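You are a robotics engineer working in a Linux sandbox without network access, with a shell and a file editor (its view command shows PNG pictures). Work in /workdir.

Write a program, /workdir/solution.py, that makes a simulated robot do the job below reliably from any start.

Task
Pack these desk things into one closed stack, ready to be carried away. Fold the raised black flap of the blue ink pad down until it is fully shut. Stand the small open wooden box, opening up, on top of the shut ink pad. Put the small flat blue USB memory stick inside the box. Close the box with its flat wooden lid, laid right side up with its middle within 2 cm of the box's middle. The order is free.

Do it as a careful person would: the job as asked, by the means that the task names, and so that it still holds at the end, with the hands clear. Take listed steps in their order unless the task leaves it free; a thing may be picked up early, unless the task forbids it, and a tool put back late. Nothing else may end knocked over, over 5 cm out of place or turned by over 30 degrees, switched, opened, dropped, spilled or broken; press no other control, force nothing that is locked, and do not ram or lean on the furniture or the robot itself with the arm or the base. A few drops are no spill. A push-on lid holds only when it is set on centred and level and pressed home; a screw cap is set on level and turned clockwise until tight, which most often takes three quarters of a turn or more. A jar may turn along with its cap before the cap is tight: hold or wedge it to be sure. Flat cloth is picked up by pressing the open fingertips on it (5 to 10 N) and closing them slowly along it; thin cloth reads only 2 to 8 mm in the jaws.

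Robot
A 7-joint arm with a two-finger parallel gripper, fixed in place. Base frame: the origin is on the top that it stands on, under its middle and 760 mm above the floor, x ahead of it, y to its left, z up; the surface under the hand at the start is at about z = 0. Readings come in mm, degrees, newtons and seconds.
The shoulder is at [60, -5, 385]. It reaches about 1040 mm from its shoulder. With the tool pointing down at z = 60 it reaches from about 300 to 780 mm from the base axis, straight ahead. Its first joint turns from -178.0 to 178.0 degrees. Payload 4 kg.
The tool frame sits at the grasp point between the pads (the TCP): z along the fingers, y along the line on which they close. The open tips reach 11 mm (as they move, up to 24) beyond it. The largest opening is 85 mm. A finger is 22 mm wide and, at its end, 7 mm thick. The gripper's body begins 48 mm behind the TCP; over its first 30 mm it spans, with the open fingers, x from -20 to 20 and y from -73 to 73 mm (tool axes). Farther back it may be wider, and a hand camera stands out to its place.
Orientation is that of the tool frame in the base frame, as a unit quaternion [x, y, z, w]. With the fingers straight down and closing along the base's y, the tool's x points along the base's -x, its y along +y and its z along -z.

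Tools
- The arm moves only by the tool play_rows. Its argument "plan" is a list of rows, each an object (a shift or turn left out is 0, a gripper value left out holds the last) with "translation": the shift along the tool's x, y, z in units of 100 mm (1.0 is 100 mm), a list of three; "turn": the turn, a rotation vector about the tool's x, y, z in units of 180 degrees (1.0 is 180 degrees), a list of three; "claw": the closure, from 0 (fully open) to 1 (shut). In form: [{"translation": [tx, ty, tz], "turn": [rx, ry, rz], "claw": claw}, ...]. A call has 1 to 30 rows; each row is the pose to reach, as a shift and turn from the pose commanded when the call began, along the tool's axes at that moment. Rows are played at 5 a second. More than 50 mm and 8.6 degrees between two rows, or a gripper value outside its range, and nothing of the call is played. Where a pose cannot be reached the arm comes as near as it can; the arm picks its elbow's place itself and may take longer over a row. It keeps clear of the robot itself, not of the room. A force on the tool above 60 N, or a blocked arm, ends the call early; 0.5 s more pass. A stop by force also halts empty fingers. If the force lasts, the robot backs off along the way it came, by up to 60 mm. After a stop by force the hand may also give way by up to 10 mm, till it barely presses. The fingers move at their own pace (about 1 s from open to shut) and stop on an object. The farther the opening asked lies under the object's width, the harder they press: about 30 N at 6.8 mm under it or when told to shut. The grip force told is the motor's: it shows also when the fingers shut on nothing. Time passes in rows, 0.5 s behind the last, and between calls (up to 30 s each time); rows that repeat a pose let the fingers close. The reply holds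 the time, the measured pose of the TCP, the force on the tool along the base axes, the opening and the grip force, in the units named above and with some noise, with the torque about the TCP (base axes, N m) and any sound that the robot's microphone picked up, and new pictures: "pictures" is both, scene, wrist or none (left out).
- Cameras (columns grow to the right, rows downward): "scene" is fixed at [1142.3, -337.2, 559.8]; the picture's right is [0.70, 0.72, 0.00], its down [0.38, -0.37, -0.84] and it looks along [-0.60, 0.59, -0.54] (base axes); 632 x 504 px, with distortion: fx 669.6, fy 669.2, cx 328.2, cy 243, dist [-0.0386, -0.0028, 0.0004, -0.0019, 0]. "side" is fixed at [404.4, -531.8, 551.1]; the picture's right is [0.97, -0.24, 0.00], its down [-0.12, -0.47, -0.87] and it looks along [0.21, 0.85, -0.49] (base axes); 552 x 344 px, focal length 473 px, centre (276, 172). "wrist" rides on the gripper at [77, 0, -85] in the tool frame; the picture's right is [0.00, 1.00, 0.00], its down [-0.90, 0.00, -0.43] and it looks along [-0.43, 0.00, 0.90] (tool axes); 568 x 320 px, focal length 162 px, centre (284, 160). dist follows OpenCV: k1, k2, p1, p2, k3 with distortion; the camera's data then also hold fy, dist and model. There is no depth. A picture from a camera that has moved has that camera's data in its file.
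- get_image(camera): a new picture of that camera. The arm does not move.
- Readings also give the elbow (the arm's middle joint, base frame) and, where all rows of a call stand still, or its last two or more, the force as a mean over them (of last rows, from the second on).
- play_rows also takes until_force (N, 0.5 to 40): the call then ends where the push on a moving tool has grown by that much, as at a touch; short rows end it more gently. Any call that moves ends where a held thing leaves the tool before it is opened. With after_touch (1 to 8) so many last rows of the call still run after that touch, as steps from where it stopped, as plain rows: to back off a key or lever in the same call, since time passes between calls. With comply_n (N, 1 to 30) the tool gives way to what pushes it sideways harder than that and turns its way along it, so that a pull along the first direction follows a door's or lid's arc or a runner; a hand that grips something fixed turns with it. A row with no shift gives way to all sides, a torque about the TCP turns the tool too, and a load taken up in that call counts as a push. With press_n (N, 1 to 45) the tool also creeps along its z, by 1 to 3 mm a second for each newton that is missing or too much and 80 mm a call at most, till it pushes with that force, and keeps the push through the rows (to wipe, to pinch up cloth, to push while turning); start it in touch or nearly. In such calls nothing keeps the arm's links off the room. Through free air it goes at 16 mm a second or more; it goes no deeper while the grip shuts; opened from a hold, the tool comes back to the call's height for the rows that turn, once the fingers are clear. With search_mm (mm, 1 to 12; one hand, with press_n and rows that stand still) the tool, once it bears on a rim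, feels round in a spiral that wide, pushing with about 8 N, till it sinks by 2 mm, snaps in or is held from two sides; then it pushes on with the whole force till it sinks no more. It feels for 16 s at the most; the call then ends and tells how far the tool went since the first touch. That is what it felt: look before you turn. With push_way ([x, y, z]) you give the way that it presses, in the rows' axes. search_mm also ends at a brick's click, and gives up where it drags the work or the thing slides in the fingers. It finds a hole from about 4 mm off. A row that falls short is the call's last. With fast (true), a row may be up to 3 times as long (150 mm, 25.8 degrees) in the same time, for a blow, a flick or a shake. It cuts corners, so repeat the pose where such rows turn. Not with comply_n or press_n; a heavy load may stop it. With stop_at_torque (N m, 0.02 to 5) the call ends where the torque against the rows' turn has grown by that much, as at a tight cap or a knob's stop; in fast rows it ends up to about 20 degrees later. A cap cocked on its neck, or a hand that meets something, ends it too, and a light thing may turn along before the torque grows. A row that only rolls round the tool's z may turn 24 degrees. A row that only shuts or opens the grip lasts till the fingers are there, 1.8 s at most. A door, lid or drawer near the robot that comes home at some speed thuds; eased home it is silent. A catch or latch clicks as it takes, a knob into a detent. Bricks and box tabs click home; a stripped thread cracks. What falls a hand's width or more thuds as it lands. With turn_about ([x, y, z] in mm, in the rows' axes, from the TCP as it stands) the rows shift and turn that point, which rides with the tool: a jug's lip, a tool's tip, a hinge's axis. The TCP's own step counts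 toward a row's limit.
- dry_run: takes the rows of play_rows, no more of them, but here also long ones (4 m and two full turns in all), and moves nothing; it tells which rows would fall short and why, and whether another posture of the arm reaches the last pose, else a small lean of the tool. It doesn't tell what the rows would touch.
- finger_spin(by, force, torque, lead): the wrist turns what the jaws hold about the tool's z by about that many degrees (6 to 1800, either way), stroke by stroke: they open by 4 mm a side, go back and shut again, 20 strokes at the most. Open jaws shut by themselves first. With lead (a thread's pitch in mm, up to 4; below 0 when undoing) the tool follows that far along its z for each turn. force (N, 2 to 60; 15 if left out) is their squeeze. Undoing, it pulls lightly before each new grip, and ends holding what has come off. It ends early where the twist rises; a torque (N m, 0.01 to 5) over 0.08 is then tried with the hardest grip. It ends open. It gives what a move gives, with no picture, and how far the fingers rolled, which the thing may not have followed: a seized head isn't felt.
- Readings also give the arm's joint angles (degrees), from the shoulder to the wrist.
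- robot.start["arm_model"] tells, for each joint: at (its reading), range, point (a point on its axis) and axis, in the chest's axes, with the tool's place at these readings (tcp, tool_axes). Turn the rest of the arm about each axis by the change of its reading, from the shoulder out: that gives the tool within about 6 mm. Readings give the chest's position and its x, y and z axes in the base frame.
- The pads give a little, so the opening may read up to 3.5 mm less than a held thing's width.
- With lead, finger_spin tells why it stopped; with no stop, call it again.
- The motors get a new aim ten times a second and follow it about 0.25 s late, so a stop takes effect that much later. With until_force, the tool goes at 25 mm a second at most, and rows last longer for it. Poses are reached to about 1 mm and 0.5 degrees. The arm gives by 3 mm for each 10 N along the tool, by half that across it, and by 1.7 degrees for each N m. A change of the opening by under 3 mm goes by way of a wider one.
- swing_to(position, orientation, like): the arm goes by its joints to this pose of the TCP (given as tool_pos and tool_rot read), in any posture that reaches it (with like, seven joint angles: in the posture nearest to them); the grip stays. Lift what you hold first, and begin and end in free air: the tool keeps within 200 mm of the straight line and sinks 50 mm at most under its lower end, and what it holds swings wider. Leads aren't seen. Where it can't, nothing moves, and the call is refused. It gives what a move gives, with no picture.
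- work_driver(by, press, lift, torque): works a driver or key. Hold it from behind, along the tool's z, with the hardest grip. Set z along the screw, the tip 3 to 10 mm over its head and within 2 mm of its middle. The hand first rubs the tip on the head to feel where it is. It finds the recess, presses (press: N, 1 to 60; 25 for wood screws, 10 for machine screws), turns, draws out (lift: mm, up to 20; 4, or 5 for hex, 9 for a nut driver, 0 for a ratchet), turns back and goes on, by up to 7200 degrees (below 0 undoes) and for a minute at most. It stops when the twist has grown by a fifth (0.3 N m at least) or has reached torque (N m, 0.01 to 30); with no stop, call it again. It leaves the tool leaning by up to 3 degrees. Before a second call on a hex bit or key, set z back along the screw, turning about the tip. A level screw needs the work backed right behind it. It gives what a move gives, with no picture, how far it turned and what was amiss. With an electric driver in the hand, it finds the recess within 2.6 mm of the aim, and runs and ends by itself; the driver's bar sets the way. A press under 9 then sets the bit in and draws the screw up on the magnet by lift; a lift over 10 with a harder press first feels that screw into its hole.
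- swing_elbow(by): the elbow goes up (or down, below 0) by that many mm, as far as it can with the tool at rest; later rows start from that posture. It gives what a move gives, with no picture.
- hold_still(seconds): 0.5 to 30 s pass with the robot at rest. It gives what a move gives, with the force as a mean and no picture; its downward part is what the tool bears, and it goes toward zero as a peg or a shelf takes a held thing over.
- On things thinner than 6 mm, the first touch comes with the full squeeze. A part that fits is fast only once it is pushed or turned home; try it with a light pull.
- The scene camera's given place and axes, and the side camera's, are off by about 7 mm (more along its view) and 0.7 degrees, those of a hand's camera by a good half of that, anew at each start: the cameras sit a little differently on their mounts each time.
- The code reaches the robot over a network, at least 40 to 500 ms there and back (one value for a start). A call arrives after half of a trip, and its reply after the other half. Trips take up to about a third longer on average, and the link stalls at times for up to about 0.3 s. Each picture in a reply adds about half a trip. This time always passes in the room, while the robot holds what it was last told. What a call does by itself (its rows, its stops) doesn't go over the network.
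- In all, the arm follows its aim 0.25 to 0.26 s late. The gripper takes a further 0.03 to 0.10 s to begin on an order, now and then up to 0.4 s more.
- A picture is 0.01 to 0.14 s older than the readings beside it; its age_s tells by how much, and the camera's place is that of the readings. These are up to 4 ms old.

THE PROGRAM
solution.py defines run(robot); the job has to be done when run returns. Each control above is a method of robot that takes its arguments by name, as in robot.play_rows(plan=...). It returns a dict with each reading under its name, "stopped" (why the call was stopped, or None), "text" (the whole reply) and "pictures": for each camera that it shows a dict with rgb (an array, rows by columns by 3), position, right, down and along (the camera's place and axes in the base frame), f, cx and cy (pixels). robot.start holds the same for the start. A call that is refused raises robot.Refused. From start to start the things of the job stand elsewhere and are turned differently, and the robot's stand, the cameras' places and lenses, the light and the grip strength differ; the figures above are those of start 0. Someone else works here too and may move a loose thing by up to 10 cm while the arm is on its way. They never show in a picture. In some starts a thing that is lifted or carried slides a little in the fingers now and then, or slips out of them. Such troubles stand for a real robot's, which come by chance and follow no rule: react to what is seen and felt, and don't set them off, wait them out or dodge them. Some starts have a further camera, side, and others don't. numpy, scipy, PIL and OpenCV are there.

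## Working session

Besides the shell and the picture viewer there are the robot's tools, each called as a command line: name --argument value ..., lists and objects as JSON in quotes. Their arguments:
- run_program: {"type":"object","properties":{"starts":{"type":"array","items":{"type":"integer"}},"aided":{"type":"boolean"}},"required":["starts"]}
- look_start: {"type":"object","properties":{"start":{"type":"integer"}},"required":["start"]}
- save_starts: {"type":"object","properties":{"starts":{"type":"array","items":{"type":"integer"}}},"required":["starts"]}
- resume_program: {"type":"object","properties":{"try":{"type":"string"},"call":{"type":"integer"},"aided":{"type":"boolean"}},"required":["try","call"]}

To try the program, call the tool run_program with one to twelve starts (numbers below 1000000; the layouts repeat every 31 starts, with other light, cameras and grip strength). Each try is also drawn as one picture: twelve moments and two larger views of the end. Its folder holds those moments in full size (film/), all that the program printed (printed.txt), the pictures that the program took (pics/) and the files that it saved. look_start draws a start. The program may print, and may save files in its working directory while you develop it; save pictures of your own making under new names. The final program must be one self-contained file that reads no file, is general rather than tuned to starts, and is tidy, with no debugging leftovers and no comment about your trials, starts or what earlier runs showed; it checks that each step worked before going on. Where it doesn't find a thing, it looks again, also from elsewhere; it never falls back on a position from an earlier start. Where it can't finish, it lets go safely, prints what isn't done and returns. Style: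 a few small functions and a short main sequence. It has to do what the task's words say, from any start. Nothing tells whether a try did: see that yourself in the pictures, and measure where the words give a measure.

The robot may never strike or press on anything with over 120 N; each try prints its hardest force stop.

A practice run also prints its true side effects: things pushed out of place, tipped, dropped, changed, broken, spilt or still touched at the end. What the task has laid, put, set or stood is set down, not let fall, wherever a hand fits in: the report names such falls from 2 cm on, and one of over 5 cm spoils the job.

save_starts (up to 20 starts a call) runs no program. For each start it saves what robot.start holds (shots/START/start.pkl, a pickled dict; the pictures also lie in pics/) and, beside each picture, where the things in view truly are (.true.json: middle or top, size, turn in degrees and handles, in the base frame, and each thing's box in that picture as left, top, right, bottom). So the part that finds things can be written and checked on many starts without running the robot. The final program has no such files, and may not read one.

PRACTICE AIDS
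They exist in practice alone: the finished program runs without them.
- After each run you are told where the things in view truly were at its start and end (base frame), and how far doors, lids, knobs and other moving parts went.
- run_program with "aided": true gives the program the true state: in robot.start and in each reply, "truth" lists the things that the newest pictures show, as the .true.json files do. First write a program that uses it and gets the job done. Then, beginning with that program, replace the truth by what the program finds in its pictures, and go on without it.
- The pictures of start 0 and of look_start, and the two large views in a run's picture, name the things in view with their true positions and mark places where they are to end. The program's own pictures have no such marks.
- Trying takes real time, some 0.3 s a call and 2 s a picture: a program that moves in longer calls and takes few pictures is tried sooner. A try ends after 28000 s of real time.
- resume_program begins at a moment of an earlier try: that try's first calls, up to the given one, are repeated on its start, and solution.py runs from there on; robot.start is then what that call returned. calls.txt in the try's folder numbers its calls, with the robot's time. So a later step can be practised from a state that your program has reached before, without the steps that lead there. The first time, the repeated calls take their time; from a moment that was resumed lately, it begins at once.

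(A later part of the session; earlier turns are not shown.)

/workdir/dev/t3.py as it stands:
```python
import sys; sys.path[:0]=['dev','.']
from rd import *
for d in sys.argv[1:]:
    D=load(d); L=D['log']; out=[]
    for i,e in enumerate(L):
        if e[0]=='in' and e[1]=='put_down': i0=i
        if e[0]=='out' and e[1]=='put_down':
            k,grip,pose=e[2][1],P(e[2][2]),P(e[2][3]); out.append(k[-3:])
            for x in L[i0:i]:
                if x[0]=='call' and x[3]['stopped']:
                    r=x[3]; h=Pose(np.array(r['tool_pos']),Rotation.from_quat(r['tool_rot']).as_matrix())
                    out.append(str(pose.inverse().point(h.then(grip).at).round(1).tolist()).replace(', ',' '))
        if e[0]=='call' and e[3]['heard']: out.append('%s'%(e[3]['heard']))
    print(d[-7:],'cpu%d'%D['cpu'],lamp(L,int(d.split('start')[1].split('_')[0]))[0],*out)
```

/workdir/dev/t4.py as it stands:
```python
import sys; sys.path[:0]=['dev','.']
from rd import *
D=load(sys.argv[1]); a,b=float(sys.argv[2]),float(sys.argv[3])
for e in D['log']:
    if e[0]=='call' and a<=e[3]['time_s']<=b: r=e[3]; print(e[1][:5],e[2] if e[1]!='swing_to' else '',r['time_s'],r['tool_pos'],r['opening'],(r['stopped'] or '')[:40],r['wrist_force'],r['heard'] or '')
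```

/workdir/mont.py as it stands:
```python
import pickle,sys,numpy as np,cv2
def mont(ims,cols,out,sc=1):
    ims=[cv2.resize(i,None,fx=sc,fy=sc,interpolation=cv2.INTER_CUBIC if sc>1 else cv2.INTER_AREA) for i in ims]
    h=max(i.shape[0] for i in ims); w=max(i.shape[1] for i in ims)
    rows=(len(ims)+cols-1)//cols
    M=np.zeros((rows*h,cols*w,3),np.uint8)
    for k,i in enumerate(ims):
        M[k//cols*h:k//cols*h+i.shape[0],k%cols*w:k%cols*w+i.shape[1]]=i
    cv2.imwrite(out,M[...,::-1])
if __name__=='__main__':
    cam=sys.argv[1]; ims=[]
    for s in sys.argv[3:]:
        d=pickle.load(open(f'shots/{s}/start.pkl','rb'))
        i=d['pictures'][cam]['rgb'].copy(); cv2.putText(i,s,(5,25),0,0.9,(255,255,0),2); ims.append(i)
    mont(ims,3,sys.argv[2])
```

run_program --starts '[106,107,109,110,112,117,118,121,123]' --aided false

```text
start 106: the program ran to its end; ended at 312 s after 248 calls; force stops 0; side effects: none; picture: runs/020_start106/film.png
truly, at the start (base frame, mm): ink pad lid middle [542.0, 204.0, 41.0], turned to 110.1 degrees (shut 0.0, open 180.0); wooden card box middle [630.0, 253.0, 12.0], turned 128.0 degrees; ink pad middle [488.0, 198.0, 7.0], turned -84.0 degrees; blue memory stick middle [620.0, 92.0, 5.0], turned 0.0 degrees; wooden lid middle [450.0, 7.0, 4.0], turned 0.0 degrees; spray bottle trigger middle [405.0, 537.0, 180.0], turned to -0.0 degrees (shut 0.0, open 20.0); battery pack middle [310.0, 400.0, 28.0], turned 0.0 degrees; battery charger middle [220.0, 450.0, 17.0], turned 0.0 degrees; battery pack middle [300.0, 470.0, 28.0], turned 10.0 degrees; spray bottle middle [375.0, 545.0, 112.0], turned 165.0 degrees; orange memory stick middle [120.0, 358.0, 5.0], turned 20.0 degrees; lid middle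 [470.0, 580.0, 210.0], turned 0.0 degrees; keyboard middle [130.0, 235.0, 13.0], turned 1.0 degrees; backup key middle [26.0, 418.0, 30.0], slid to -0.0 (shut 0.0, open 2.0); pen middle [115.0, 535.0, 5.0], turned 17.0 degrees; backup hub middle [0.0, 410.0, 14.0], turned 0.0 degrees
truly, at the end (base frame, mm): ink pad lid middle [488.0, 199.0, 14.0], turned to -0.0 degrees (shut 0.0, open 180.0); wooden card box middle [492.0, 200.0, 28.0], turned -84.0 degrees; ink pad middle [488.0, 199.0, 7.0], turned -84.0 degrees; blue memory stick middle [491.0, 204.0, 25.0], turned 4.0 degrees; wooden lid middle [491.0, 198.0, 44.0], turned 96.0 degrees; battery pack middle [310.0, 400.0, 28.0], turned 0.0 degrees; microfibre cloth middle [577.0, 469.0, 3.0]; battery pack middle [300.0, 470.0, 28.0], turned 10.0 degrees; spray bottle trigger middle [405.0, 537.0, 180.0], turned to -0.0 degrees (shut 0.0, open 20.0); keyboard middle [130.0, 235.0, 13.0], turned 1.0 degrees; sponge middle [860.0, 225.0, 16.0]; spray bottle middle [375.0, 545.0, 112.0], turned 165.0 degrees; battery charger middle [220.0, 450.0, 17.0], turned 0.0 degrees; water bottle middle [470.0, 580.0, 107.0], turned 0.0 degrees; orange memory stick middle [120.0, 358.0, 5.0], turned 20.0 degrees
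truly, parts that move: ink pad lid turns from 0 (shut) to 180 (open) degrees: 110.1 at the start, -0 to 110.1 on the way, -0 at the end; spray bottle trigger turns from 0 (shut) to 20 (open) degrees: -0 at the start, -0 to -0 on the way, -0 at the end; backup key slides from 0 (shut) to 2 (open) mm: -0 at the start, -0 to -0 on the way, -0 at the end; desk lamp switch slides from 0 (shut) to 2 (open) mm: -0 at the start, -0 to -0 on the way, -0 at the end
Trying again: the memory stick is not where it was
The stack is packed.

start 107: the program ran to its end; ended at 871 s after 671 calls; force stops 0; side effects: none; picture: runs/020_start107/film.png
truly, at the start (base frame, mm): ink pad lid middle [602.0, 145.0, 41.0], turned to 110.1 degrees (shut 0.0, open 180.0); wooden card box middle [622.0, 336.0, 12.0], turned 34.0 degrees; ink pad middle [627.0, 194.0, 7.0], turned 153.0 degrees; blue memory stick middle [620.0, 92.0, 5.0], turned 0.0 degrees; wooden lid middle [448.0, 12.0, 4.0], turned 0.0 degrees; spray bottle trigger middle [405.0, 537.0, 180.0], turned to -0.0 degrees (shut 0.0, open 20.0); lid middle [470.0, 580.0, 210.0], turned 0.0 degrees; microfibre cloth middle [577.0, 469.0, 3.0]; battery pack middle [310.0, 400.0, 28.0], turned 0.0 degrees; water bottle middle [470.0, 580.0, 107.0], turned 0.0 degrees; spray bottle middle [375.0, 545.0, 112.0], turned 165.0 degrees; sponge middle [860.0, 225.0, 16.0]; cordless desk lamp middle [790.0, 501.0, 228.0], turned 0.0 degrees; battery pack middle [300.0, 470.0, 28.0], turned 10.0 degrees; desk mains plug middle [580.0, 688.0, 170.0], turned 0.0 degrees
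truly, at the end (base frame, mm): ink pad lid middle [626.0, 197.0, 14.0], turned to -0.0 degrees (shut 0.0, open 180.0); wooden card box middle [471.0, -32.0, 12.0], turned 8.0 degrees; ink pad middle [626.0, 197.0, 7.0], turned 152.0 degrees; blue memory stick middle [478.0, -48.0, 9.0], turned -82.0 degrees; wooden lid middle [470.0, -32.0, 25.0], turned 8.0 degrees; sponge middle [860.0, 225.0, 16.0]; microfibre cloth middle [577.0, 469.0, 3.0]; battery pack middle [310.0, 400.0, 28.0], turned 0.0 degrees; spray bottle trigger middle [405.0, 537.0, 180.0], turned to -0.0 degrees (shut 0.0, open 20.0); cordless desk lamp middle [790.0, 501.0, 228.0], turned 0.0 degrees; lid middle [470.0, 580.0, 210.0], turned 0.0 degrees
truly, parts that move: ink pad lid turns from 0 (shut) to 180 (open) degrees: 110.1 at the start, -0 to 110.1 on the way, -0 at the end; spray bottle trigger turns from 0 (shut) to 20 (open) degrees: -0 at the start, -0 to -0 on the way, -0 at the end; desk lamp switch slides from 0 (shut) to 2 (open) mm: -0 at the start, -0 to -0 on the way, -0 at the end
Trying again: the thing slipped out of the fingers
Trying again: the lid is not where it was
Trying again: the thing slipped out of the fingers
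Trying again: the thing slipped out of the fingers
Trying again: the thing slipped out of the fingers
Trying again: the thing slipped out of the fingers
Not finished (the box is not to be found): the lid is not in place

start 109: the program ran to its end; ended at 256 s after 206 calls; force stops 0; side effects: none; picture: runs/020_start109/film.png
truly, at the start (base frame, mm): ink pad lid middle [538.0, 177.0, 41.0], turned to 110.1 degrees (shut 0.0, open 180.0); wooden card box middle [607.0, 301.0, 12.0], turned -80.0 degrees; ink pad middle [524.0, 124.0, 7.0], turned -15.0 degrees; blue memory stick middle [620.0, 92.0, 5.0], turned 0.0 degrees; wooden lid middle [422.0, 28.0, 4.0], turned 0.0 degrees; spray bottle trigger middle [405.0, 537.0, 180.0], turned to -0.0 degrees (shut 0.0, open 20.0); lid middle [470.0, 580.0, 210.0], turned 0.0 degrees; battery pack middle [310.0, 400.0, 28.0], turned 0.0 degrees; microfibre cloth middle [577.0, 469.0, 3.0]; spray bottle middle [375.0, 545.0, 112.0], turned 165.0 degrees; water bottle middle [470.0, 580.0, 107.0], turned 0.0 degrees; battery pack middle [300.0, 470.0, 28.0], turned 10.0 degrees
truly, at the end (base frame, mm): ink pad lid middle [524.0, 124.0, 14.0], turned to -0.0 degrees (shut 0.0, open 180.0); wooden card box middle [526.0, 127.0, 28.0], turned 165.0 degrees; ink pad middle [524.0, 124.0, 7.0], turned -15.0 degrees; blue memory stick middle [529.0, 128.0, 25.0], turned -104.0 degrees; wooden lid middle [526.0, 128.0, 41.0], turned -14.0 degrees; battery pack middle [310.0, 400.0, 28.0], turned 0.0 degrees; microfibre cloth middle [577.0, 469.0, 3.0]; sponge middle [860.0, 225.0, 16.0]; keyboard middle [130.0, 235.0, 13.0], turned 1.0 degrees; battery pack middle [300.0, 470.0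, 28.0], turned 10.0 degrees; spray bottle trigger middle [405.0, 537.0, 180.0], turned to -0.0 degrees (shut 0.0, open 20.0); battery charger middle [220.0, 450.0, 17.0], turned 0.0 degrees; spray bottle middle [375.0, 545.0, 112.0], turned 165.0 degrees
truly, parts that move: ink pad lid turns from 0 (shut) to 180 (open) degrees: 110.1 at the start, -0 to 110.1 on the way, -0 at the end; spray bottle trigger turns from 0 (shut) to 20 (open) degrees: -0 at the start, -0 to -0 on the way, -0 at the end; desk lamp switch slides from 0 (shut) to 2 (open) mm: -0 at the start, -0 to -0 on the way, -0 at the end
Trying again: the lid is not where it was
The stack is packed.

start 110: the program ran to its end; ended at 302 s after 223 calls; force stops 0; side effects: none; picture: runs/020_start110/film.png
truly, at the start (base frame, mm): ink pad lid middle [410.0, 254.0, 41.0], turned to 110.1 degrees (shut 0.0, open 180.0); wooden card box middle [615.0, 291.0, 12.0], turned 32.0 degrees; ink pad middle [454.0, 286.0, 7.0], turned 126.0 degrees; blue memory stick middle [620.0, 92.0, 5.0], turned 0.0 degrees; wooden lid middle [412.0, 57.0, 4.0], turned 0.0 degrees
truly, at the end (base frame, mm): ink pad lid middle [455.0, 287.0, 14.0], turned to -0.0 degrees (shut 0.0, open 180.0); wooden card box middle [454.0, 286.0, 28.0], turned -53.0 degrees; ink pad middle [455.0, 287.0, 7.0], turned 126.0 degrees; blue memory stick middle [456.0, 279.0, 25.0], turned -142.0 degrees; wooden lid middle [454.0, 286.0, 41.0], turned -52.0 degrees; battery pack middle [310.0, 400.0, 28.0], turned 0.0 degrees; microfibre cloth middle [577.0, 469.0, 3.0]; battery pack middle [300.0, 470.0, 28.0], turned 10.0 degrees; spray bottle trigger middle [405.0, 537.0, 180.0], turned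 to -0.0 degrees (shut 0.0, open 20.0); spray bottle middle [375.0, 545.0, 112.0], turned 165.0 degrees; water bottle middle [470.0, 580.0, 107.0], turned 0.0 degrees; battery charger middle [220.0, 450.0, 17.0], turned 0.0 degrees; lid middle [470.0, 580.0, 210.0], turned 0.0 degrees; keyboard middle [130.0, 235.0, 13.0], turned 1.0 degrees; orange memory stick middle [120.0, 358.0, 5.0], turned 20.0 degrees; sponge middle [860.0, 225.0, 16.0]
truly, parts that move: ink pad lid turns from 0 (shut) to 180 (open) degrees: 110.1 at the start, -0 to 110.1 on the way, -0 at the end; spray bottle trigger turns from 0 (shut) to 20 (open) degrees: -0 at the start, -0 to -0 on the way, -0 at the end; backup key slides from 0 (shut) to 2 (open) mm: -0 at the start, -0 to -0 on the way, -0 at the end
The stack is packed.

start 112: the program ran to its end; ended at 302 s after 233 calls; force stops 0; side effects: none; picture: runs/020_start112/film.png
truly, at the start (base frame, mm): ink pad lid middle [592.0, 185.0, 41.0], turned to 110.1 degrees (shut 0.0, open 180.0); wooden card box middle [736.0, 237.0, 12.0], turned -102.0 degrees; ink pad middle [542.0, 163.0, 7.0], turned -66.0 degrees; blue memory stick middle [620.0, 92.0, 5.0], turned 0.0 degrees; wooden lid middle [438.0, 24.0, 4.0], turned 0.0 degrees
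truly, at the end (base frame, mm): ink pad lid middle [542.0, 163.0, 14.0], turned to -0.0 degrees (shut 0.0, open 180.0); wooden card box middle [546.0, 164.0, 28.0], turned 113.0 degrees; ink pad middle [542.0, 163.0, 7.0], turned -66.0 degrees; blue memory stick middle [550.0, 162.0, 25.0], turned -157.0 degrees; wooden lid middle [545.0, 165.0, 41.0], turned -66.0 degrees; microfibre cloth middle [577.0, 469.0, 3.0]; battery pack middle [310.0, 400.0, 28.0], turned 0.0 degrees; sponge middle [860.0, 225.0, 16.0]; battery pack middle [300.0, 470.0, 28.0], turned 10.0 degrees; spray bottle trigger middle [405.0, 537.0, 180.0], turned to -0.0 degrees (shut 0.0, open 20.0); spray bottle middle [375.0, 545.0, 112.0], turned 165.0 degrees; water bottle middle [470.0, 580.0, 107.0], turned 0.0 degrees; lid middle [470.0, 580.0, 210.0], turned 0.0 degrees; keyboard middle [130.0, 235.0, 13.0], turned 1.0 degrees; battery charger middle [220.0, 450.0, 17.0], turned 0.0 degrees; cordless desk lamp middle [790.0, 501.0, 228.0], turned 0.0 degrees
truly, parts that move: ink pad lid turns from 0 (shut) to 180 (open) degrees: 110.1 at the start, -0 to 110.1 on the way, -0 at the end; spray bottle trigger turns from 0 (shut) to 20 (open) degrees: -0 at the start, -0 to -0 on the way, -0 at the end; desk lamp switch slides from 0 (shut) to 2 (open) mm: -0 at the start, -0 to -0 on the way, -0 at the end
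Trying again: the box is not where it was
The stack is packed.

start 117: the program ran to its end; ended at 214 s after 169 calls; force stops 0; side effects: none; picture: runs/020_start117/film.png
truly, at the start (base frame, mm): ink pad lid middle [477.0, 131.0, 41.0], turned to 110.1 degrees (shut 0.0, open 180.0); wooden card box middle [617.0, 246.0, 12.0], turned -111.0 degrees; ink pad middle [423.0, 123.0, 7.0], turned -82.0 degrees; blue memory stick middle [620.0, 92.0, 5.0], turned 0.0 degrees; wooden lid middle [540.0, 92.0, 4.0], turned 0.0 degrees
truly, at the end (base frame, mm): ink pad lid middle [423.0, 122.0, 14.0], turned to -0.0 degrees (shut 0.0, open 180.0); wooden card box middle [425.0, 122.0, 28.0], turned -82.0 degrees; ink pad middle [423.0, 122.0, 7.0], turned -82.0 degrees; blue memory stick middle [422.0, 127.0, 25.0], turned 9.0 degrees; wooden lid middle [425.0, 122.0, 41.0], turned 98.0 degrees; battery pack middle [310.0, 400.0, 28.0], turned 0.0 degrees; keyboard middle [130.0, 235.0, 13.0], turned 1.0 degrees; battery pack middle [300.0, 470.0, 28.0], turned 10.0 degrees; microfibre cloth middle [577.0, 469.0, 3.0]; orange memory stick middle [120.0, 358.0, 5.0], turned 20.0 degrees; battery charger middle [220.0, 450.0, 17.0], turned 0.0 degrees; spray bottle trigger middle [405.0, 537.0, 180.0], turned to -0.0 degrees (shut 0.0, open 20.0); spray bottle middle [375.0, 545.0, 112.0], turned 165.0 degrees
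truly, parts that move: ink pad lid turns from 0 (shut) to 180 (open) degrees: 110.1 at the start, -0 to 110.1 on the way, -0 at the end; spray bottle trigger turns from 0 (shut) to 20 (open) degrees: -0 at the start, -0 to -0 on the way, -0 at the end
The stack is packed.

start 118: the program ran to its end; ended at 228 s after 170 calls; force stops 0; side effects: none; picture: runs/020_start118/film.png
truly, at the start (base frame, mm): ink pad lid middle [473.0, 124.0, 41.0], turned to 110.1 degrees (shut 0.0, open 180.0); wooden card box middle [498.0, 337.0, 12.0], turned 20.0 degrees; ink pad middle [484.0, 178.0, 7.0], turned 168.0 degrees; blue memory stick middle [620.0, 92.0, 5.0], turned 0.0 degrees; wooden lid middle [389.0, 66.0, 4.0], turned 0.0 degrees
truly, at the end (base frame, mm): ink pad lid middle [484.0, 177.0, 14.0], turned to -0.0 degrees (shut 0.0, open 180.0); wooden card box middle [487.0, 177.0, 28.0], turned -11.0 degrees; ink pad middle [484.0, 177.0, 7.0], turned 168.0 degrees; blue memory stick middle [490.0, 178.0, 25.0], turned -101.0 degrees; wooden lid middle [486.0, 177.0, 41.0], turned -12.0 degrees; battery pack middle [310.0, 400.0, 28.0], turned 0.0 degrees; microfibre cloth middle [577.0, 469.0, 3.0]; battery pack middle [300.0, 470.0, 28.0], turned 10.0 degrees; keyboard middle [130.0, 235.0, 13.0], turned 1.0 degrees; spray bottle trigger middle [405.0, 537.0, 180.0], turned to -0.0 degrees (shut 0.0, open 20.0); battery charger middle [220.0, 450.0, 17.0], turned 0.0 degrees; spray bottle middle [375.0, 545.0, 112.0], turned 165.0 degrees; water bottle middle [470.0, 580.0, 107.0], turned 0.0 degrees; orange memory stick middle [120.0, 358.0, 5.0], turned 20.0 degrees; sponge middle [860.0, 225.0, 16.0]; lid middle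 [470.0, 580.0, 210.0], turned 0.0 degrees
truly, parts that move: ink pad lid turns from 0 (shut) to 180 (open) degrees: 110.1 at the start, -0 to 110.1 on the way, -0 at the end; spray bottle trigger turns from 0 (shut) to 20 (open) degrees: -0 at the start, -0 to -0 on the way, -0 at the end
The stack is packed.

start 121: the program ran to its end; ended at 240 s after 193 calls; force stops 0; side effects: none; picture: runs/020_start121/film.png
truly, at the start (base frame, mm): ink pad lid middle [494.0, 136.0, 41.0], turned to 110.1 degrees (shut 0.0, open 180.0); wooden card box middle [610.0, 306.0, 12.0], turned 70.0 degrees; ink pad middle [549.0, 134.0, 7.0], turned 88.0 degrees; blue memory stick middle [620.0, 92.0, 5.0], turned 0.0 degrees; wooden lid middle [531.0, -30.0, 4.0], turned 0.0 degrees; battery pack middle [310.0, 400.0, 28.0], turned 0.0 degrees; keyboard middle [130.0, 235.0, 13.0], turned 1.0 degrees; spray bottle trigger middle [405.0, 537.0, 180.0], turned to -0.0 degrees (shut 0.0, open 20.0)
truly, at the end (base frame, mm): ink pad lid middle [550.0, 134.0, 14.0], turned to -0.0 degrees (shut 0.0, open 180.0); wooden card box middle [548.0, 127.0, 28.0], turned 87.0 degrees; ink pad middle [550.0, 134.0, 7.0], turned 88.0 degrees; blue memory stick middle [547.0, 131.0, 25.0], turned -4.0 degrees; wooden lid middle [548.0, 128.0, 41.0], turned 87.0 degrees; sponge middle [860.0, 225.0, 16.0]; microfibre cloth middle [577.0, 469.0, 3.0]; battery pack middle [310.0, 400.0, 28.0], turned 0.0 degrees; battery pack middle [300.0, 470.0, 28.0], turned 10.0 degrees; keyboard middle [130.0, 235.0, 13.0], turned 1.0 degrees
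truly, parts that move: ink pad lid turns from 0 (shut) to 180 (open) degrees: 110.1 at the start, -0 to 110.1 on the way, -0 at the end; spray bottle trigger turns from 0 (shut) to 20 (open) degrees: -0 at the start, -0 to -0 on the way, -0 at the end
Trying again: the lid is not where it was
The stack is packed.

start 123: the program ran to its end; ended at 893 s after 520 calls; force stops 0; side effects: none; picture: runs/020_start123/film.png
truly, at the start (base frame, mm): ink pad lid middle [683.0, 268.0, 1.0], turned to 110.1 degrees (shut 0.0, open 180.0); wooden card box middle [551.0, 200.0, -28.0], turned 175.0 degrees; ink pad middle [678.0, 214.0, -33.0], turned -6.0 degrees; blue memory stick middle [480.0, 308.0, -35.0], turned 180.0 degrees; wooden lid middle [640.0, 305.0, -36.0], turned 180.0 degrees; sponge middle [240.0, 175.0, -24.0]
truly, at the end (base frame, mm): ink pad lid middle [678.0, 198.0, -26.0], turned to -0.0 degrees (shut 0.0, open 180.0); wooden card box middle [679.0, 198.0, -12.0], turned -174.0 degrees; ink pad middle [678.0, 198.0, -33.0], turned 6.0 degrees; blue memory stick middle [481.0, 254.0, -27.0], turned 95.0 degrees; wooden lid middle [493.0, 258.0, -36.0], turned -171.0 degrees; sponge middle [240.0, 175.0, -24.0]; microfibre cloth middle [523.0, -69.0, -37.0]; battery pack middle [790.0, 0.0, -12.0], turned 180.0 degrees; cordless desk lamp middle [310.0, -101.0, 188.0], turned 180.0 degrees
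truly, parts that move: ink pad lid turns from 0 (shut) to 180 (open) degrees: 110.1 at the start, -0 to 110.1 on the way, -0 at the end; spray bottle trigger turns from 0 (shut) to 20 (open) degrees: -0 at the start, -0 to -0 on the way, -0 at the end; desk lamp switch slides from 0 (shut) to 2 (open) mm: -0 at the start, -0 to -0 on the way, -0 at the end
Trying again: the thing slipped out of the fingers
Trying again: the thing slipped out of the fingers
Not finished (too many tries): the memory stick is not in place; the lid is not in place
```

```bash
cd /workdir; python dev/rd.py runs/020_start107 runs/020_start123 | cut -c1-420; python dev/t3.py runs/020_start* | cut -c1-420
```

```text
runs/020_start107 cpu 101 lamp (66, 'module', 109.8) open+ box+ memo+ lid+ cal[1.4 0.8 -1.6 0.2 0.6 0.4] -0.5 open+ box+ memo+ lid+ k pad#6[626.8 194.5 -0.5 0] f0.04 f0.71 
  47 FOLD f0.83 HEARD(thud) felt 15.5 k pad#9- cal[1.5 1.0 -1.6 0.2 0.6 0.4] -0.0 k pad#11[625.7 194.1 -0.0 0] box#13- => box 
  97 TAKE box#15[621.0 334.5 -0.0 0] c:box#16+ TAKE c:pad#17+ PUT_ box#19[625.0 196.3 16.0 0] stick#19- => stick 
  137 TAKE stick#21[619.0 85.7 -0.0 0] c:ick#22+ TAKE STOP(stopped in row 5: the held thi) RAISE ('the thing slipped out of the fingers') box#24[625.2 196.2 16.0 0] stick#24[559.2 164.6 -0.0 0] => stick 
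  180 TAKE stick#26[559.9 164.4 -0.0 0] c:ick#27+ NONE DRAG box#29[625.6 196.4 16.0 0] stick#29[559.7 151.7 -0.0 0] => stick 
  227 TAKE stick#31[559.1 151.6 -0.0 0] c:ick#32+ TAKE c:box#33+ PUT_ box#35[625.6 196.3 16.0 0] stick#35[625.1 197.9 20.0 0] => lid 
  268 TAKE lid#37[446.3 10.7 -0.0 0] c:lid#38- RAISE ('the lid is not where it was') box#40[625.5 196.5 16.0 0] stick#40[625.2 198.7 20.0 0] => lid 
  296 TAKE lid#42[473.6 -33.8 -0.0 0] lid#44[473.4 -33.7 -0.0 0] c:lid#45+ STOP(stopped in row 4: the held thi) => lid 
  334 TAKE lid#49[473.2 -44.9 -0.0 0] c:lid#50+ TAKE c:box#51+ PUT_ RAISE ('the thing slipped out of the fingers') lid#53[620.5 184.3 37.0 0] => lid 
  369 TAKE lid#55[620.6 184.3 37.0 0] c:lid#56+ TAKE c:box#57- NONE PUT_ box#59[620.5 184.0 16.0 0] box#61[620.6 183.9 16.0 0] => box 
  417 TAKE box#63[620.5 183.4 16.0 0] c:box#64+ TAKE c:pad#65+ PUT_ box#67[625.0 193.7 16.0 0] stick#67[626.0 198.7 20.0 0] => lid 
  456 TAKE lid#69[471.8 -46.7 -0.0 0] c:lid#70+ STOP(stopped in row 4: the held thi) => lid 
  489 TAKE lid#74[468.4 -32.0 -0.0 0] c:lid#75+ TAKE c:box#76+ PUT_ RAISE ('the thing slipped out of the fingers') lid#78[622.2 188.7 37.0 0] => lid 
  538 TAKE lid#80[622.4 188.5 37.0 0] c:lid#81+ NONE DRAG lid#83[577.6 161.6 30.5 24] => lid 
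  587 TAKE lid#85[578.0 160.9 31.6 25] c:lid#86+ TAKE c:box#87- NONE PUT_ box#89- box? box? box#96- box? box? box#103- box? box? box#110- box? box? box#117- box? box?
runs/020_start123 cpu 92 lamp (30, 'upper', 89.3) open+ box+ memo+ lid+ cal[1.1 4.5 3.1 0.2 -0.2 -0.1] -40.3 open+ box+ memo+ lid+ k pad#6[679.0 213.9 -40.3 0] f0.62 f0.03 
  58 FOLD f0.90 felt -24.6 k pad#9- cal[1.1 4.6 3.0 0.2 -0.2 -0.1] -40.1 k pad#11[678.8 211.8 -40.1 0] box#13- => box 
  120 TAKE box#15[551.6 201.1 -40.1 0] c:box#16+ TAKE c:pad#17+ PUT_ box#19[678.8 211.4 -24.1 0] stick#19- => stick 
  166 TAKE stick#21[480.6 315.4 -40.1 0] c:ick#22+ TAKE STOP(stopped in row 2: the held thi) RAISE ('the thing slipped out of the fingers') box#24[678.8 211.5 -24.1 0] stick#24- => stick 
  216 TAKE stick#26[477.3 314.1 -40.1 0] c:ick#27+ TAKE STOP(the held thing left the tool; ) RAISE ('the thing slipped out of the fingers') box#29[679.0 211.4 -24.1 0] stick#29- => stick 
  270 TAKE stick#31[632.7 304.2 -40.1 0] c:ick#32+ NONE DRAG box#34[679.0 211.3 -24.1 0] stick#34- => stick 
  334 TAKE stick#36[607.4 293.0 -40.1 0] c:ick#37+ NONE DRAG box#39[678.8 211.2 -24.1 0] stick#39- => stick 
  384 TAKE stick#41[580.5 281.2 -40.1 0] c:ick#42+ NONE DRAG box#44[678.5 202.0 -24.1 0] => box 
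  432 TAKE box#46[678.7 201.9 -24.1 0] c:box#47+ TAKE c:pad#48- NONE PUT_ k pad#50[678.4 202.0 -40.1 0] box#52- => box 
  484 TAKE box#54[550.4 200.4 -40.1 0] c:box#55+ TAKE c:pad#56+ PUT_ box#58[679.2 202.6 -24.1 0] stick#58- => stick 
  528 TAKE stick#60[566.6 259.8 -40.1 0] c:ick#61+ NONE DRAG box#63[679.6 199.0 -24.1 0] stick#63- => stick 
  575 TAKE stick#65[554.3 238.1 -40.1 0] c:ick#66+ NONE DRAG box#68[679.6 199.5 -24.1 0] stick#68- => stick 
  623 TAKE stick#70[541.1 211.4 -40.1 0] c:ick#71+ NONE DRAG box#73[679.4 199.5 -24.1 0] stick#73- => stick 
  670 TAKE stick#75[543.0 183.5 -40.1 0] c:ick#76+ NONE DRAG box#78[679.4 199.3 -24.1 0] stick#78- => stick 
  716 TAKE stick#80[545.6 156.2 -40.1 0] c:ick#81+ NONE DRAG box#83[679.5 199.3 -24.1 0] stick#83- => stick 
  764 TAKE stick#85[530.2 182.3 -40.1 0] c:ick#86+ NONE DRAG box#88[679.5 199.4 -24.1 0] stick#88- => stick 
  809 TAKE stick#90[514.2 206.7 -40.1 0] c:ick#91+ NONE DRAG box#93[679.6 199.6 -24.1 0] stick#93- => stick 
  854 TAKE stick#95[498.0 230.7 -40.1 0] c:ick#96+ NONE DRAG
tart106 cpu36 88 thud box [-0.3 -0.5 -0.1] ick [0.6 0.2 0.1] lid [0.5 -0.6 1.2] [2.6 -0.1 2.9] [-1.8 1.0 2.9] [-0.7 2.1 2.8] [0.4 -1.2 1.3] [0.4 -0.0 2.7] [1.2 -0.8 2.8] [1.7 0.9 2.9] [-2.1 1.2 2.8] [3.8 -1.5 2.8] [-2.5 -1.8 2.9] [-1.2 -0.5 2.9]
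tart107 cpu101 66 thud box [1.4 -0.2 0.0] ick [-0.4 -1.0 0.2] lid [0.5 0.4 0.2] box [0.5 0.1 -0.0] lid [0.6 -0.2 24.3] [0.7 0.8 23.1] [0.8 0.2 22.4] [-0.2 0.3 22.6] [0.1 0.6 22.4] [0.3 0.7 22.5] [1.2 0.8 22.1] [1.2 -0.1 21.8] [1.1 -0.1 21.8] [1.2 0.1 21.8] [1.2 0.1 21.9] [0.9 -0.4 21.8] [0.8 0.4 21.5] [0.8 0.6 21.9] [1.2 0.7 21.9] [1.6 0.0 21.9] [1.4 -0.2 21.9] [1.4 -0.3 21.9] [1.3 -0.1 21.9] [0.8 -0.3 21.7] [0.7 -0.
tart109 cpu36 81 thud box [-0.3 -0.8 0.2] ick [0.3 -0.5 1.7] lid [0.1 1.1 2.7] [2.3 -0.4 2.6] [-2.3 -0.1 2.9] [-0.8 1.8 2.9] [-0.3 -1.5 -0.2]
tart110 cpu30 67 thud box [-0.1 0.9 -0.0] ick [0.4 0.2 1.4] lid [0.3 -0.2 2.8] [2.7 -0.7 3.1] [-2.1 -0.5 1.4] [0.5 2.0 3.0] [0.1 -0.9 2.9] [-0.0 0.1 2.5] [0.1 -0.4 2.1] [1.6 2.2 3.2] [-2.2 1.1 2.9] [1.2 -2.1 1.9] [-1.6 -1.0 0.7]
tart112 cpu35 34 box [-0.0 -0.2 -0.0] ick [-0.2 -0.6 1.5] lid [-0.0 0.1 -0.1]
tart117 cpu29 92 thud box [-0.2 -0.2 -0.1] ick [1.2 0.4 -0.1] lid [-1.0 -0.6 0.3]
tart118 cpu28 150 thud box [-0.8 0.3 0.1] ick [0.3 0.5 -0.0] lid [1.4 0.6 0.1]
tart121 cpu36 85 box [-0.4 0.0 7.3] ick [0.3 -0.6 0.2] lid [0.1 -0.9 0.3]
tart123 cpu92 30 box [0.4 -1.4 11.4] [-1.5 -0.7 11.2] box [0.2 -0.8 14.4] [0.4 -1.0 14.4] box [-0.1 -0.4 -0.3]
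```

View /workdir/runs/020_start107/film.png

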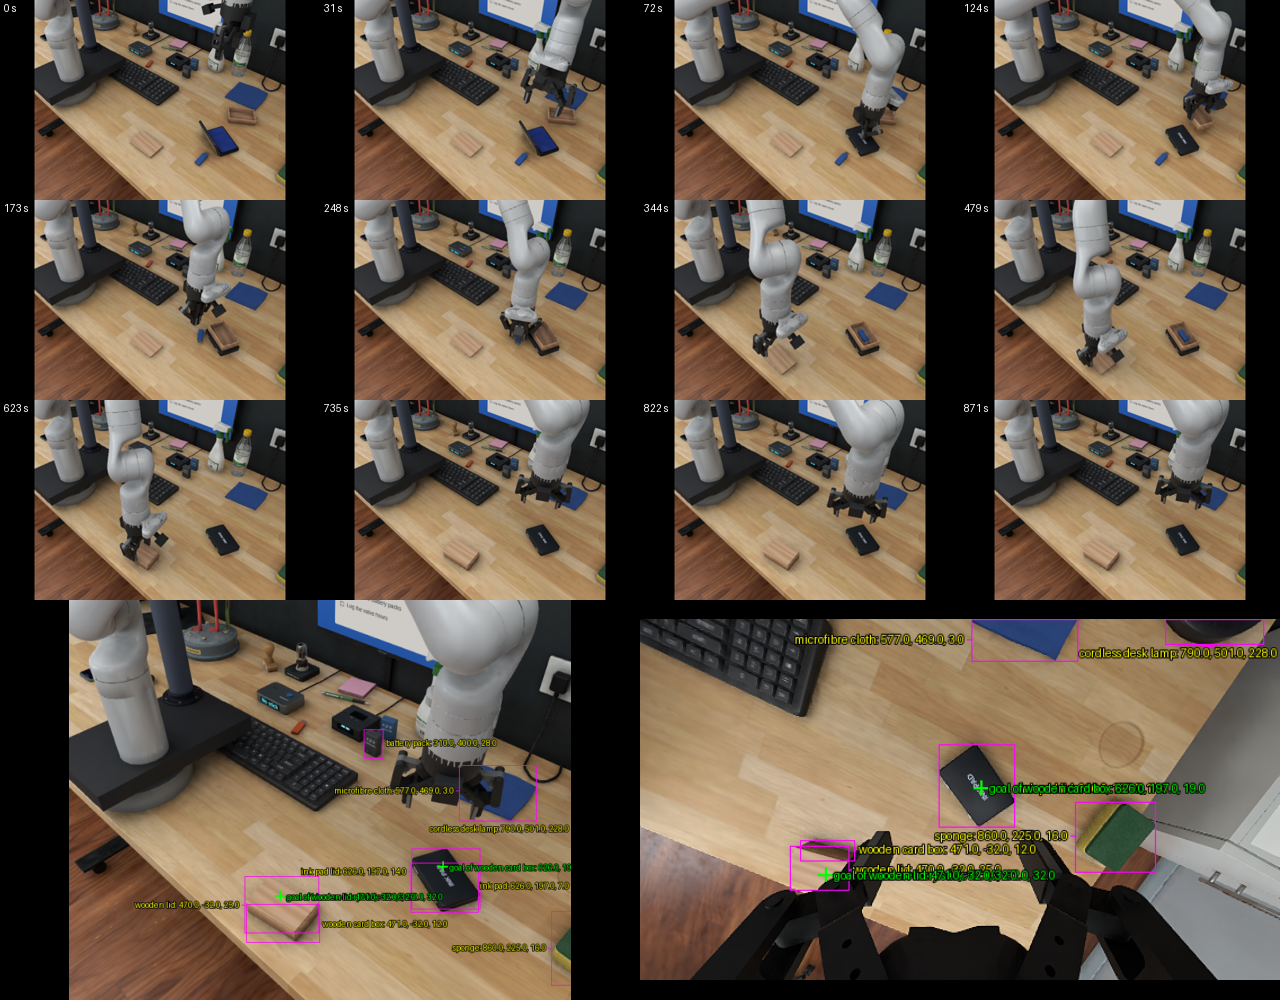

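```bash
cd /workdir && python dev/t4.py runs/020_start107 318 372 | cut -c1-170; echo ...; python dev/t4.py runs/020_start107 478 560 | cut -c1-170
```

```text
play_ {'until_force': 4} 321.0 [474.4, -33.2, 20.5] 77.2  [0.6, -0.2, -0.2] 
play_ {} 322.9 [474.3, -33.0, 21.2] 61.8  [-0.1, -0.1, 0.5] 
play_ {} 324.8 [474.1, -32.3, 68.3] 47.9 stopped in row 4: the held thing left th [0.2, 0.7, 0.3] 
play_ {} 326.2 [474.4, -32.5, 111.4] 48.4  [-0.1, 0.1, 0.2] 
play_ {} 327.8 [474.4, -32.4, 110.8] 85.2  [0.8, 0.8, 0.3] 
play_ {} 329.8 [522.8, 51.5, 108.7] 85.2  [-1.0, 0.2, 0.8] 
play_ {} 331.1 [554.0, 163.4, 108.7] 85.2  [-1.0, 0.6, -0.1] 
play_ {} 331.9 [557.4, 156.8, 111.8] 85.2  [-0.2, -0.9, 0.3] 
play_ {} 333.3 [612.1, 205.8, 108.1] 85.2  [0.0, 0.4, 0.0] 
play_ {} 334.1 [610.8, 202.6, 110.7] 85.2  [1.0, 0.5, -0.3] 
play_ {} 335.8 [610.8, 202.3, 110.4] 85.2  [-0.9, 0.6, 0.8] 
play_ {} 338.4 [503.8, 31.1, 110.6] 85.2  [-0.6, 0.2, -0.1] 
play_ {} 339.3 [504.3, 28.3, 110.5] 85.2  [-0.3, -0.3, -0.1] 
play_ {} 340.6 [471.7, -30.9, 109.7] 85.2  [-0.8, 0.2, 0.2] 
play_ {} 341.5 [470.5, -32.8, 110.4] 85.2  [-0.6, -1.1, -0.5] 
play_ {} 343.7 [473.1, -46.4, 81.8] 85.2  [0.4, 0.5, 0.5] 
play_ {} 344.5 [474.5, -44.3, 81.8] 85.2  [0.2, -0.2, 0.1] 
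play_ {} 345.6 [474.4, -44.2, 81.8] 77.2  [-0.4, -0.2, 1.3] 
play_ {'until_force': 4} 348.9 [475.8, -45.9, 21.2] 77.2  [0.8, 0.1, -0.6] 
play_ {} 350.6 [475.7, -45.5, 21.8] 61.8  [0.3, -0.2, 0.1] 
play_ {} 352.0 [475.7, -45.6, 67.0] 61.8  [0.2, 0.5, -0.6] 
play_ {} 353.3 [521.2, 41.9, 65.5] 61.8  [0.7, 0.0, -0.8] 
play_ {} 354.6 [543.7, 131.8, 71.4] 61.8  [0.5, 0.8, 0.2] 
play_ {} 355.5 [546.9, 136.2, 69.6] 61.8  [0.4, 1.0, 0.0] 
play_ {} 358.2 [627.7, 197.6, 68.1] 61.8  [-0.1, 0.1, -0.2] 
play_ {} 359.1 [625.0, 196.0, 68.2] 61.8  [-0.3, 0.0, 0.0] 
play_ {'until_force': 3} 359.9 [625.2, 193.7, 66.9] 61.8  [0.1, 0.3, 0.1] 
play_ {'until_force': 3} 361.6 [626.5, 194.8, 66.2] 48.3 stopped in row 5: the force on the tool  [0.4, 0.7, 4.9] 
play_ {} 362.8 [623.8, 192.4, 106.8] 48.0  [0.0, -0.4, -0.5] 
play_ {} 364.3 [624.0, 192.5, 106.9] 85.1  [0.1, 0.0, -0.2] 
play_ {} 365.5 [558.0, 159.8, 108.5] 85.1  [0.4, 0.5, 0.1] 
play_ {} 366.4 [556.5, 158.9, 110.1] 85.1  [0.4, -0.7, -0.2] 
play_ {} 368.0 [610.5, 202.0, 111.1] 85.1  [-0.9, -0.2, -0.7] 
play_ {} 369.0 [610.8, 202.9, 111.1] 85.1  [0.4, -0.4, 0.1] 
play_ {} 371.3 [610.8, 203.1, 111.2] 85.1  [0.7, -0.8, 0.2] 
...
play_ {} 478.8 [472.9, -46.1, 22.1] 61.9  [0.1, -0.1, 1.5] 
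play_ {} 480.7 [472.5, -47.3, 68.4] 48.6 stopped in row 4: the held thing left th [-0.6, -0.2, 0.0] 
play_ {} 482.0 [470.4, -45.8, 110.3] 48.6  [0.3, -0.3, -0.2] 
play_ {} 483.4 [470.6, -45.8, 110.1] 85.2  [-1.2, -1.2, -0.1] 
play_ {} 484.7 [525.2, 46.2, 111.1] 85.2  [0.6, -0.7, 0.1] 
play_ {} 486.1 [553.7, 157.7, 109.6] 85.2  [-0.3, -0.9, -0.4] 
play_ {} 487.0 [555.9, 157.2, 109.8] 85.2  [-1.2, 0.7, -0.6] 
play_ {} 488.5 [610.8, 201.4, 107.8] 85.2  [0.2, -0.7, 0.7] 
play_ {} 489.4 [610.5, 200.6, 110.6] 85.2  [0.2, -0.3, 0.6] 
play_ {} 491.1 [610.1, 200.7, 110.5] 85.2  [0.3, -0.1, 0.4] 
play_ {} 492.4 [563.9, 100.5, 111.8] 85.2  [-0.4, 0.9, 0.5] 
play_ {} 493.6 [502.8, 13.9, 110.5] 85.2  [-0.4, 1.0, 0.4] 
play_ {} 494.4 [500.6, 15.2, 109.6] 85.2  [-0.7, -0.6, -0.1] 
play_ {} 495.9 [464.0, -48.1, 110.4] 85.2  [0.3, 0.1, 0.4] 
play_ {} 496.8 [468.7, -46.8, 109.6] 85.2  [-0.1, 0.1, -0.6] 
play_ {} 499.3 [470.0, -31.1, 81.5] 85.2  [-0.7, 0.1, -0.1] 
play_ {} 500.1 [470.4, -31.8, 81.1] 85.2  [-1.0, 0.0, 0.3] 
play_ {} 501.2 [470.4, -31.9, 80.9] 77.1  [-0.1, 0.8, -0.2] 
play_ {'until_force': 4} 504.2 [469.0, -32.1, 19.5] 77.1  [-0.6, 0.3, -1.0] 
play_ {} 506.0 [469.0, -31.8, 20.0] 61.9  [-0.4, -0.2, 0.2] 
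play_ {} 507.5 [470.2, -31.6, 66.3] 61.9  [0.2, 0.1, -0.2] 
play_ {} 509.5 [514.0, 45.5, 69.4] 61.9  [-0.3, -0.6, 0.0] 
play_ {} 510.8 [540.5, 136.3, 66.8] 61.9  [0.8, -0.8, -0.7] 
play_ {} 511.6 [543.9, 133.9, 67.1] 61.9  [-0.1, -0.4, 0.2] 
play_ {} 513.5 [623.3, 196.6, 65.7] 61.9  [0.5, -0.7, -0.9] 
play_ {} 514.4 [625.1, 194.7, 67.9] 61.9  [1.2, 0.2, -0.3] 
play_ {'until_force': 3} 515.4 [624.8, 194.4, 65.0] 61.9  [-0.5, 0.5, 0.1] 
play_ {'until_force': 3} 517.3 [625.7, 194.0, 59.9] 61.9 stopped in row 6: the force on the tool  [0.5, -0.4, 0.3] 
play_ {} 518.3 [626.5, 192.9, 64.0] 61.9  [-0.2, 0.5, -0.6] 
play_ {'until_force': 3} 519.9 [623.4, 197.7, 64.5] 61.9  [0.1, 0.1, -0.7] 
play_ {'until_force': 3} 521.5 [623.2, 197.6, 59.6] 61.9 stopped in row 5: the force on the tool  [-0.8, -0.8, 0.6] 
play_ {} 522.4 [623.4, 196.6, 65.4] 61.9  [0.7, -0.5, -0.6] 
play_ {'until_force': 3} 523.2 [625.6, 194.4, 65.3] 61.9  [-0.8, -0.5, -0.5] 
play_ {'until_force': 3} 525.1 [627.2, 196.2, 58.6] 61.9 stopped in row 6: the force on the tool  [0.1, 0.5, 0.3] 
play_ {} 526.0 [627.0, 195.9, 64.5] 61.9  [0.1, 0.2, -0.5] 
play_ {'until_force': 3} 526.9 [623.8, 193.8, 66.2] 61.9  [0.5, -0.6, 0.5] 
play_ {'until_force': 3} 528.7 [624.0, 193.0, 60.0] 61.9 stopped in row 6: the force on the tool  [0.0, -0.2, 0.2] 
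play_ {} 529.5 [623.8, 193.0, 64.1] 61.9  [0.4, 0.1, -0.3] 
play_ {'until_force': 3} 531.0 [626.0, 196.0, 66.7] 48.3 stopped in row 1: the force on the tool  [0.1, 0.3, 1.8] 
play_ {} 532.2 [626.5, 197.3, 108.9] 48.3  [-0.3, -0.5, 0.1] 
play_ {} 533.7 [626.6, 197.3, 109.0] 85.4  [-0.4, -0.6, 0.3] 
play_ {} 535.1 [552.9, 157.4, 110.5] 85.4  [-0.3, 0.1, -0.5] 
play_ {} 536.1 [555.9, 157.4, 109.4] 85.4  [-0.8, 0.4, 0.8] 
play_ {} 537.7 [611.2, 203.9, 110.4] 85.4  [0.8, 0.2, -1.1] 
play_ {} 538.5 [610.9, 200.9, 109.3] 85.4  [-0.4, 0.3, 0.0] 
play_ {} 541.3 [610.9, 201.0, 109.5] 85.4  [0.0, 0.9, 0.1] 
play_ {} 542.4 [552.6, 152.4, 106.8] 85.4  [-0.1, 0.4, 0.2] 
play_ {} 543.3 [549.9, 155.7, 111.0] 85.4  [0.3, -0.5, 0.2] 
play_ {} 544.7 [608.4, 196.1, 111.7] 85.4  [0.4, -0.8, 0.2] 
play_ {} 545.6 [605.9, 197.2, 110.9] 85.4  [-0.9, -0.1, -0.4] 
play_ {} 548.5 [621.7, 189.2, 118.3] 85.4  [-0.4, -1.2, -0.1] 
play_ {} 549.4 [622.1, 188.1, 120.4] 85.4  [0.1, 0.0, -0.2] 
play_ {} 550.5 [622.2, 188.1, 120.2] 77.2  [-0.3, -0.6, -0.2] 
play_ {'until_force': 4} 553.9 [622.0, 188.6, 59.9] 77.2  [-0.1, 0.4, -0.1] 
play_ {} 555.9 [623.5, 188.8, 65.9] 48.8  [-1.1, -1.4, 8.1] 
play_ {} 557.5 [623.2, 188.7, 66.1] 77.3  [0.5, 0.7, -0.9] 
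play_ {} 558.9 [622.2, 188.8, 102.0] 77.3  [-0.1, -0.1, 0.1] 
```

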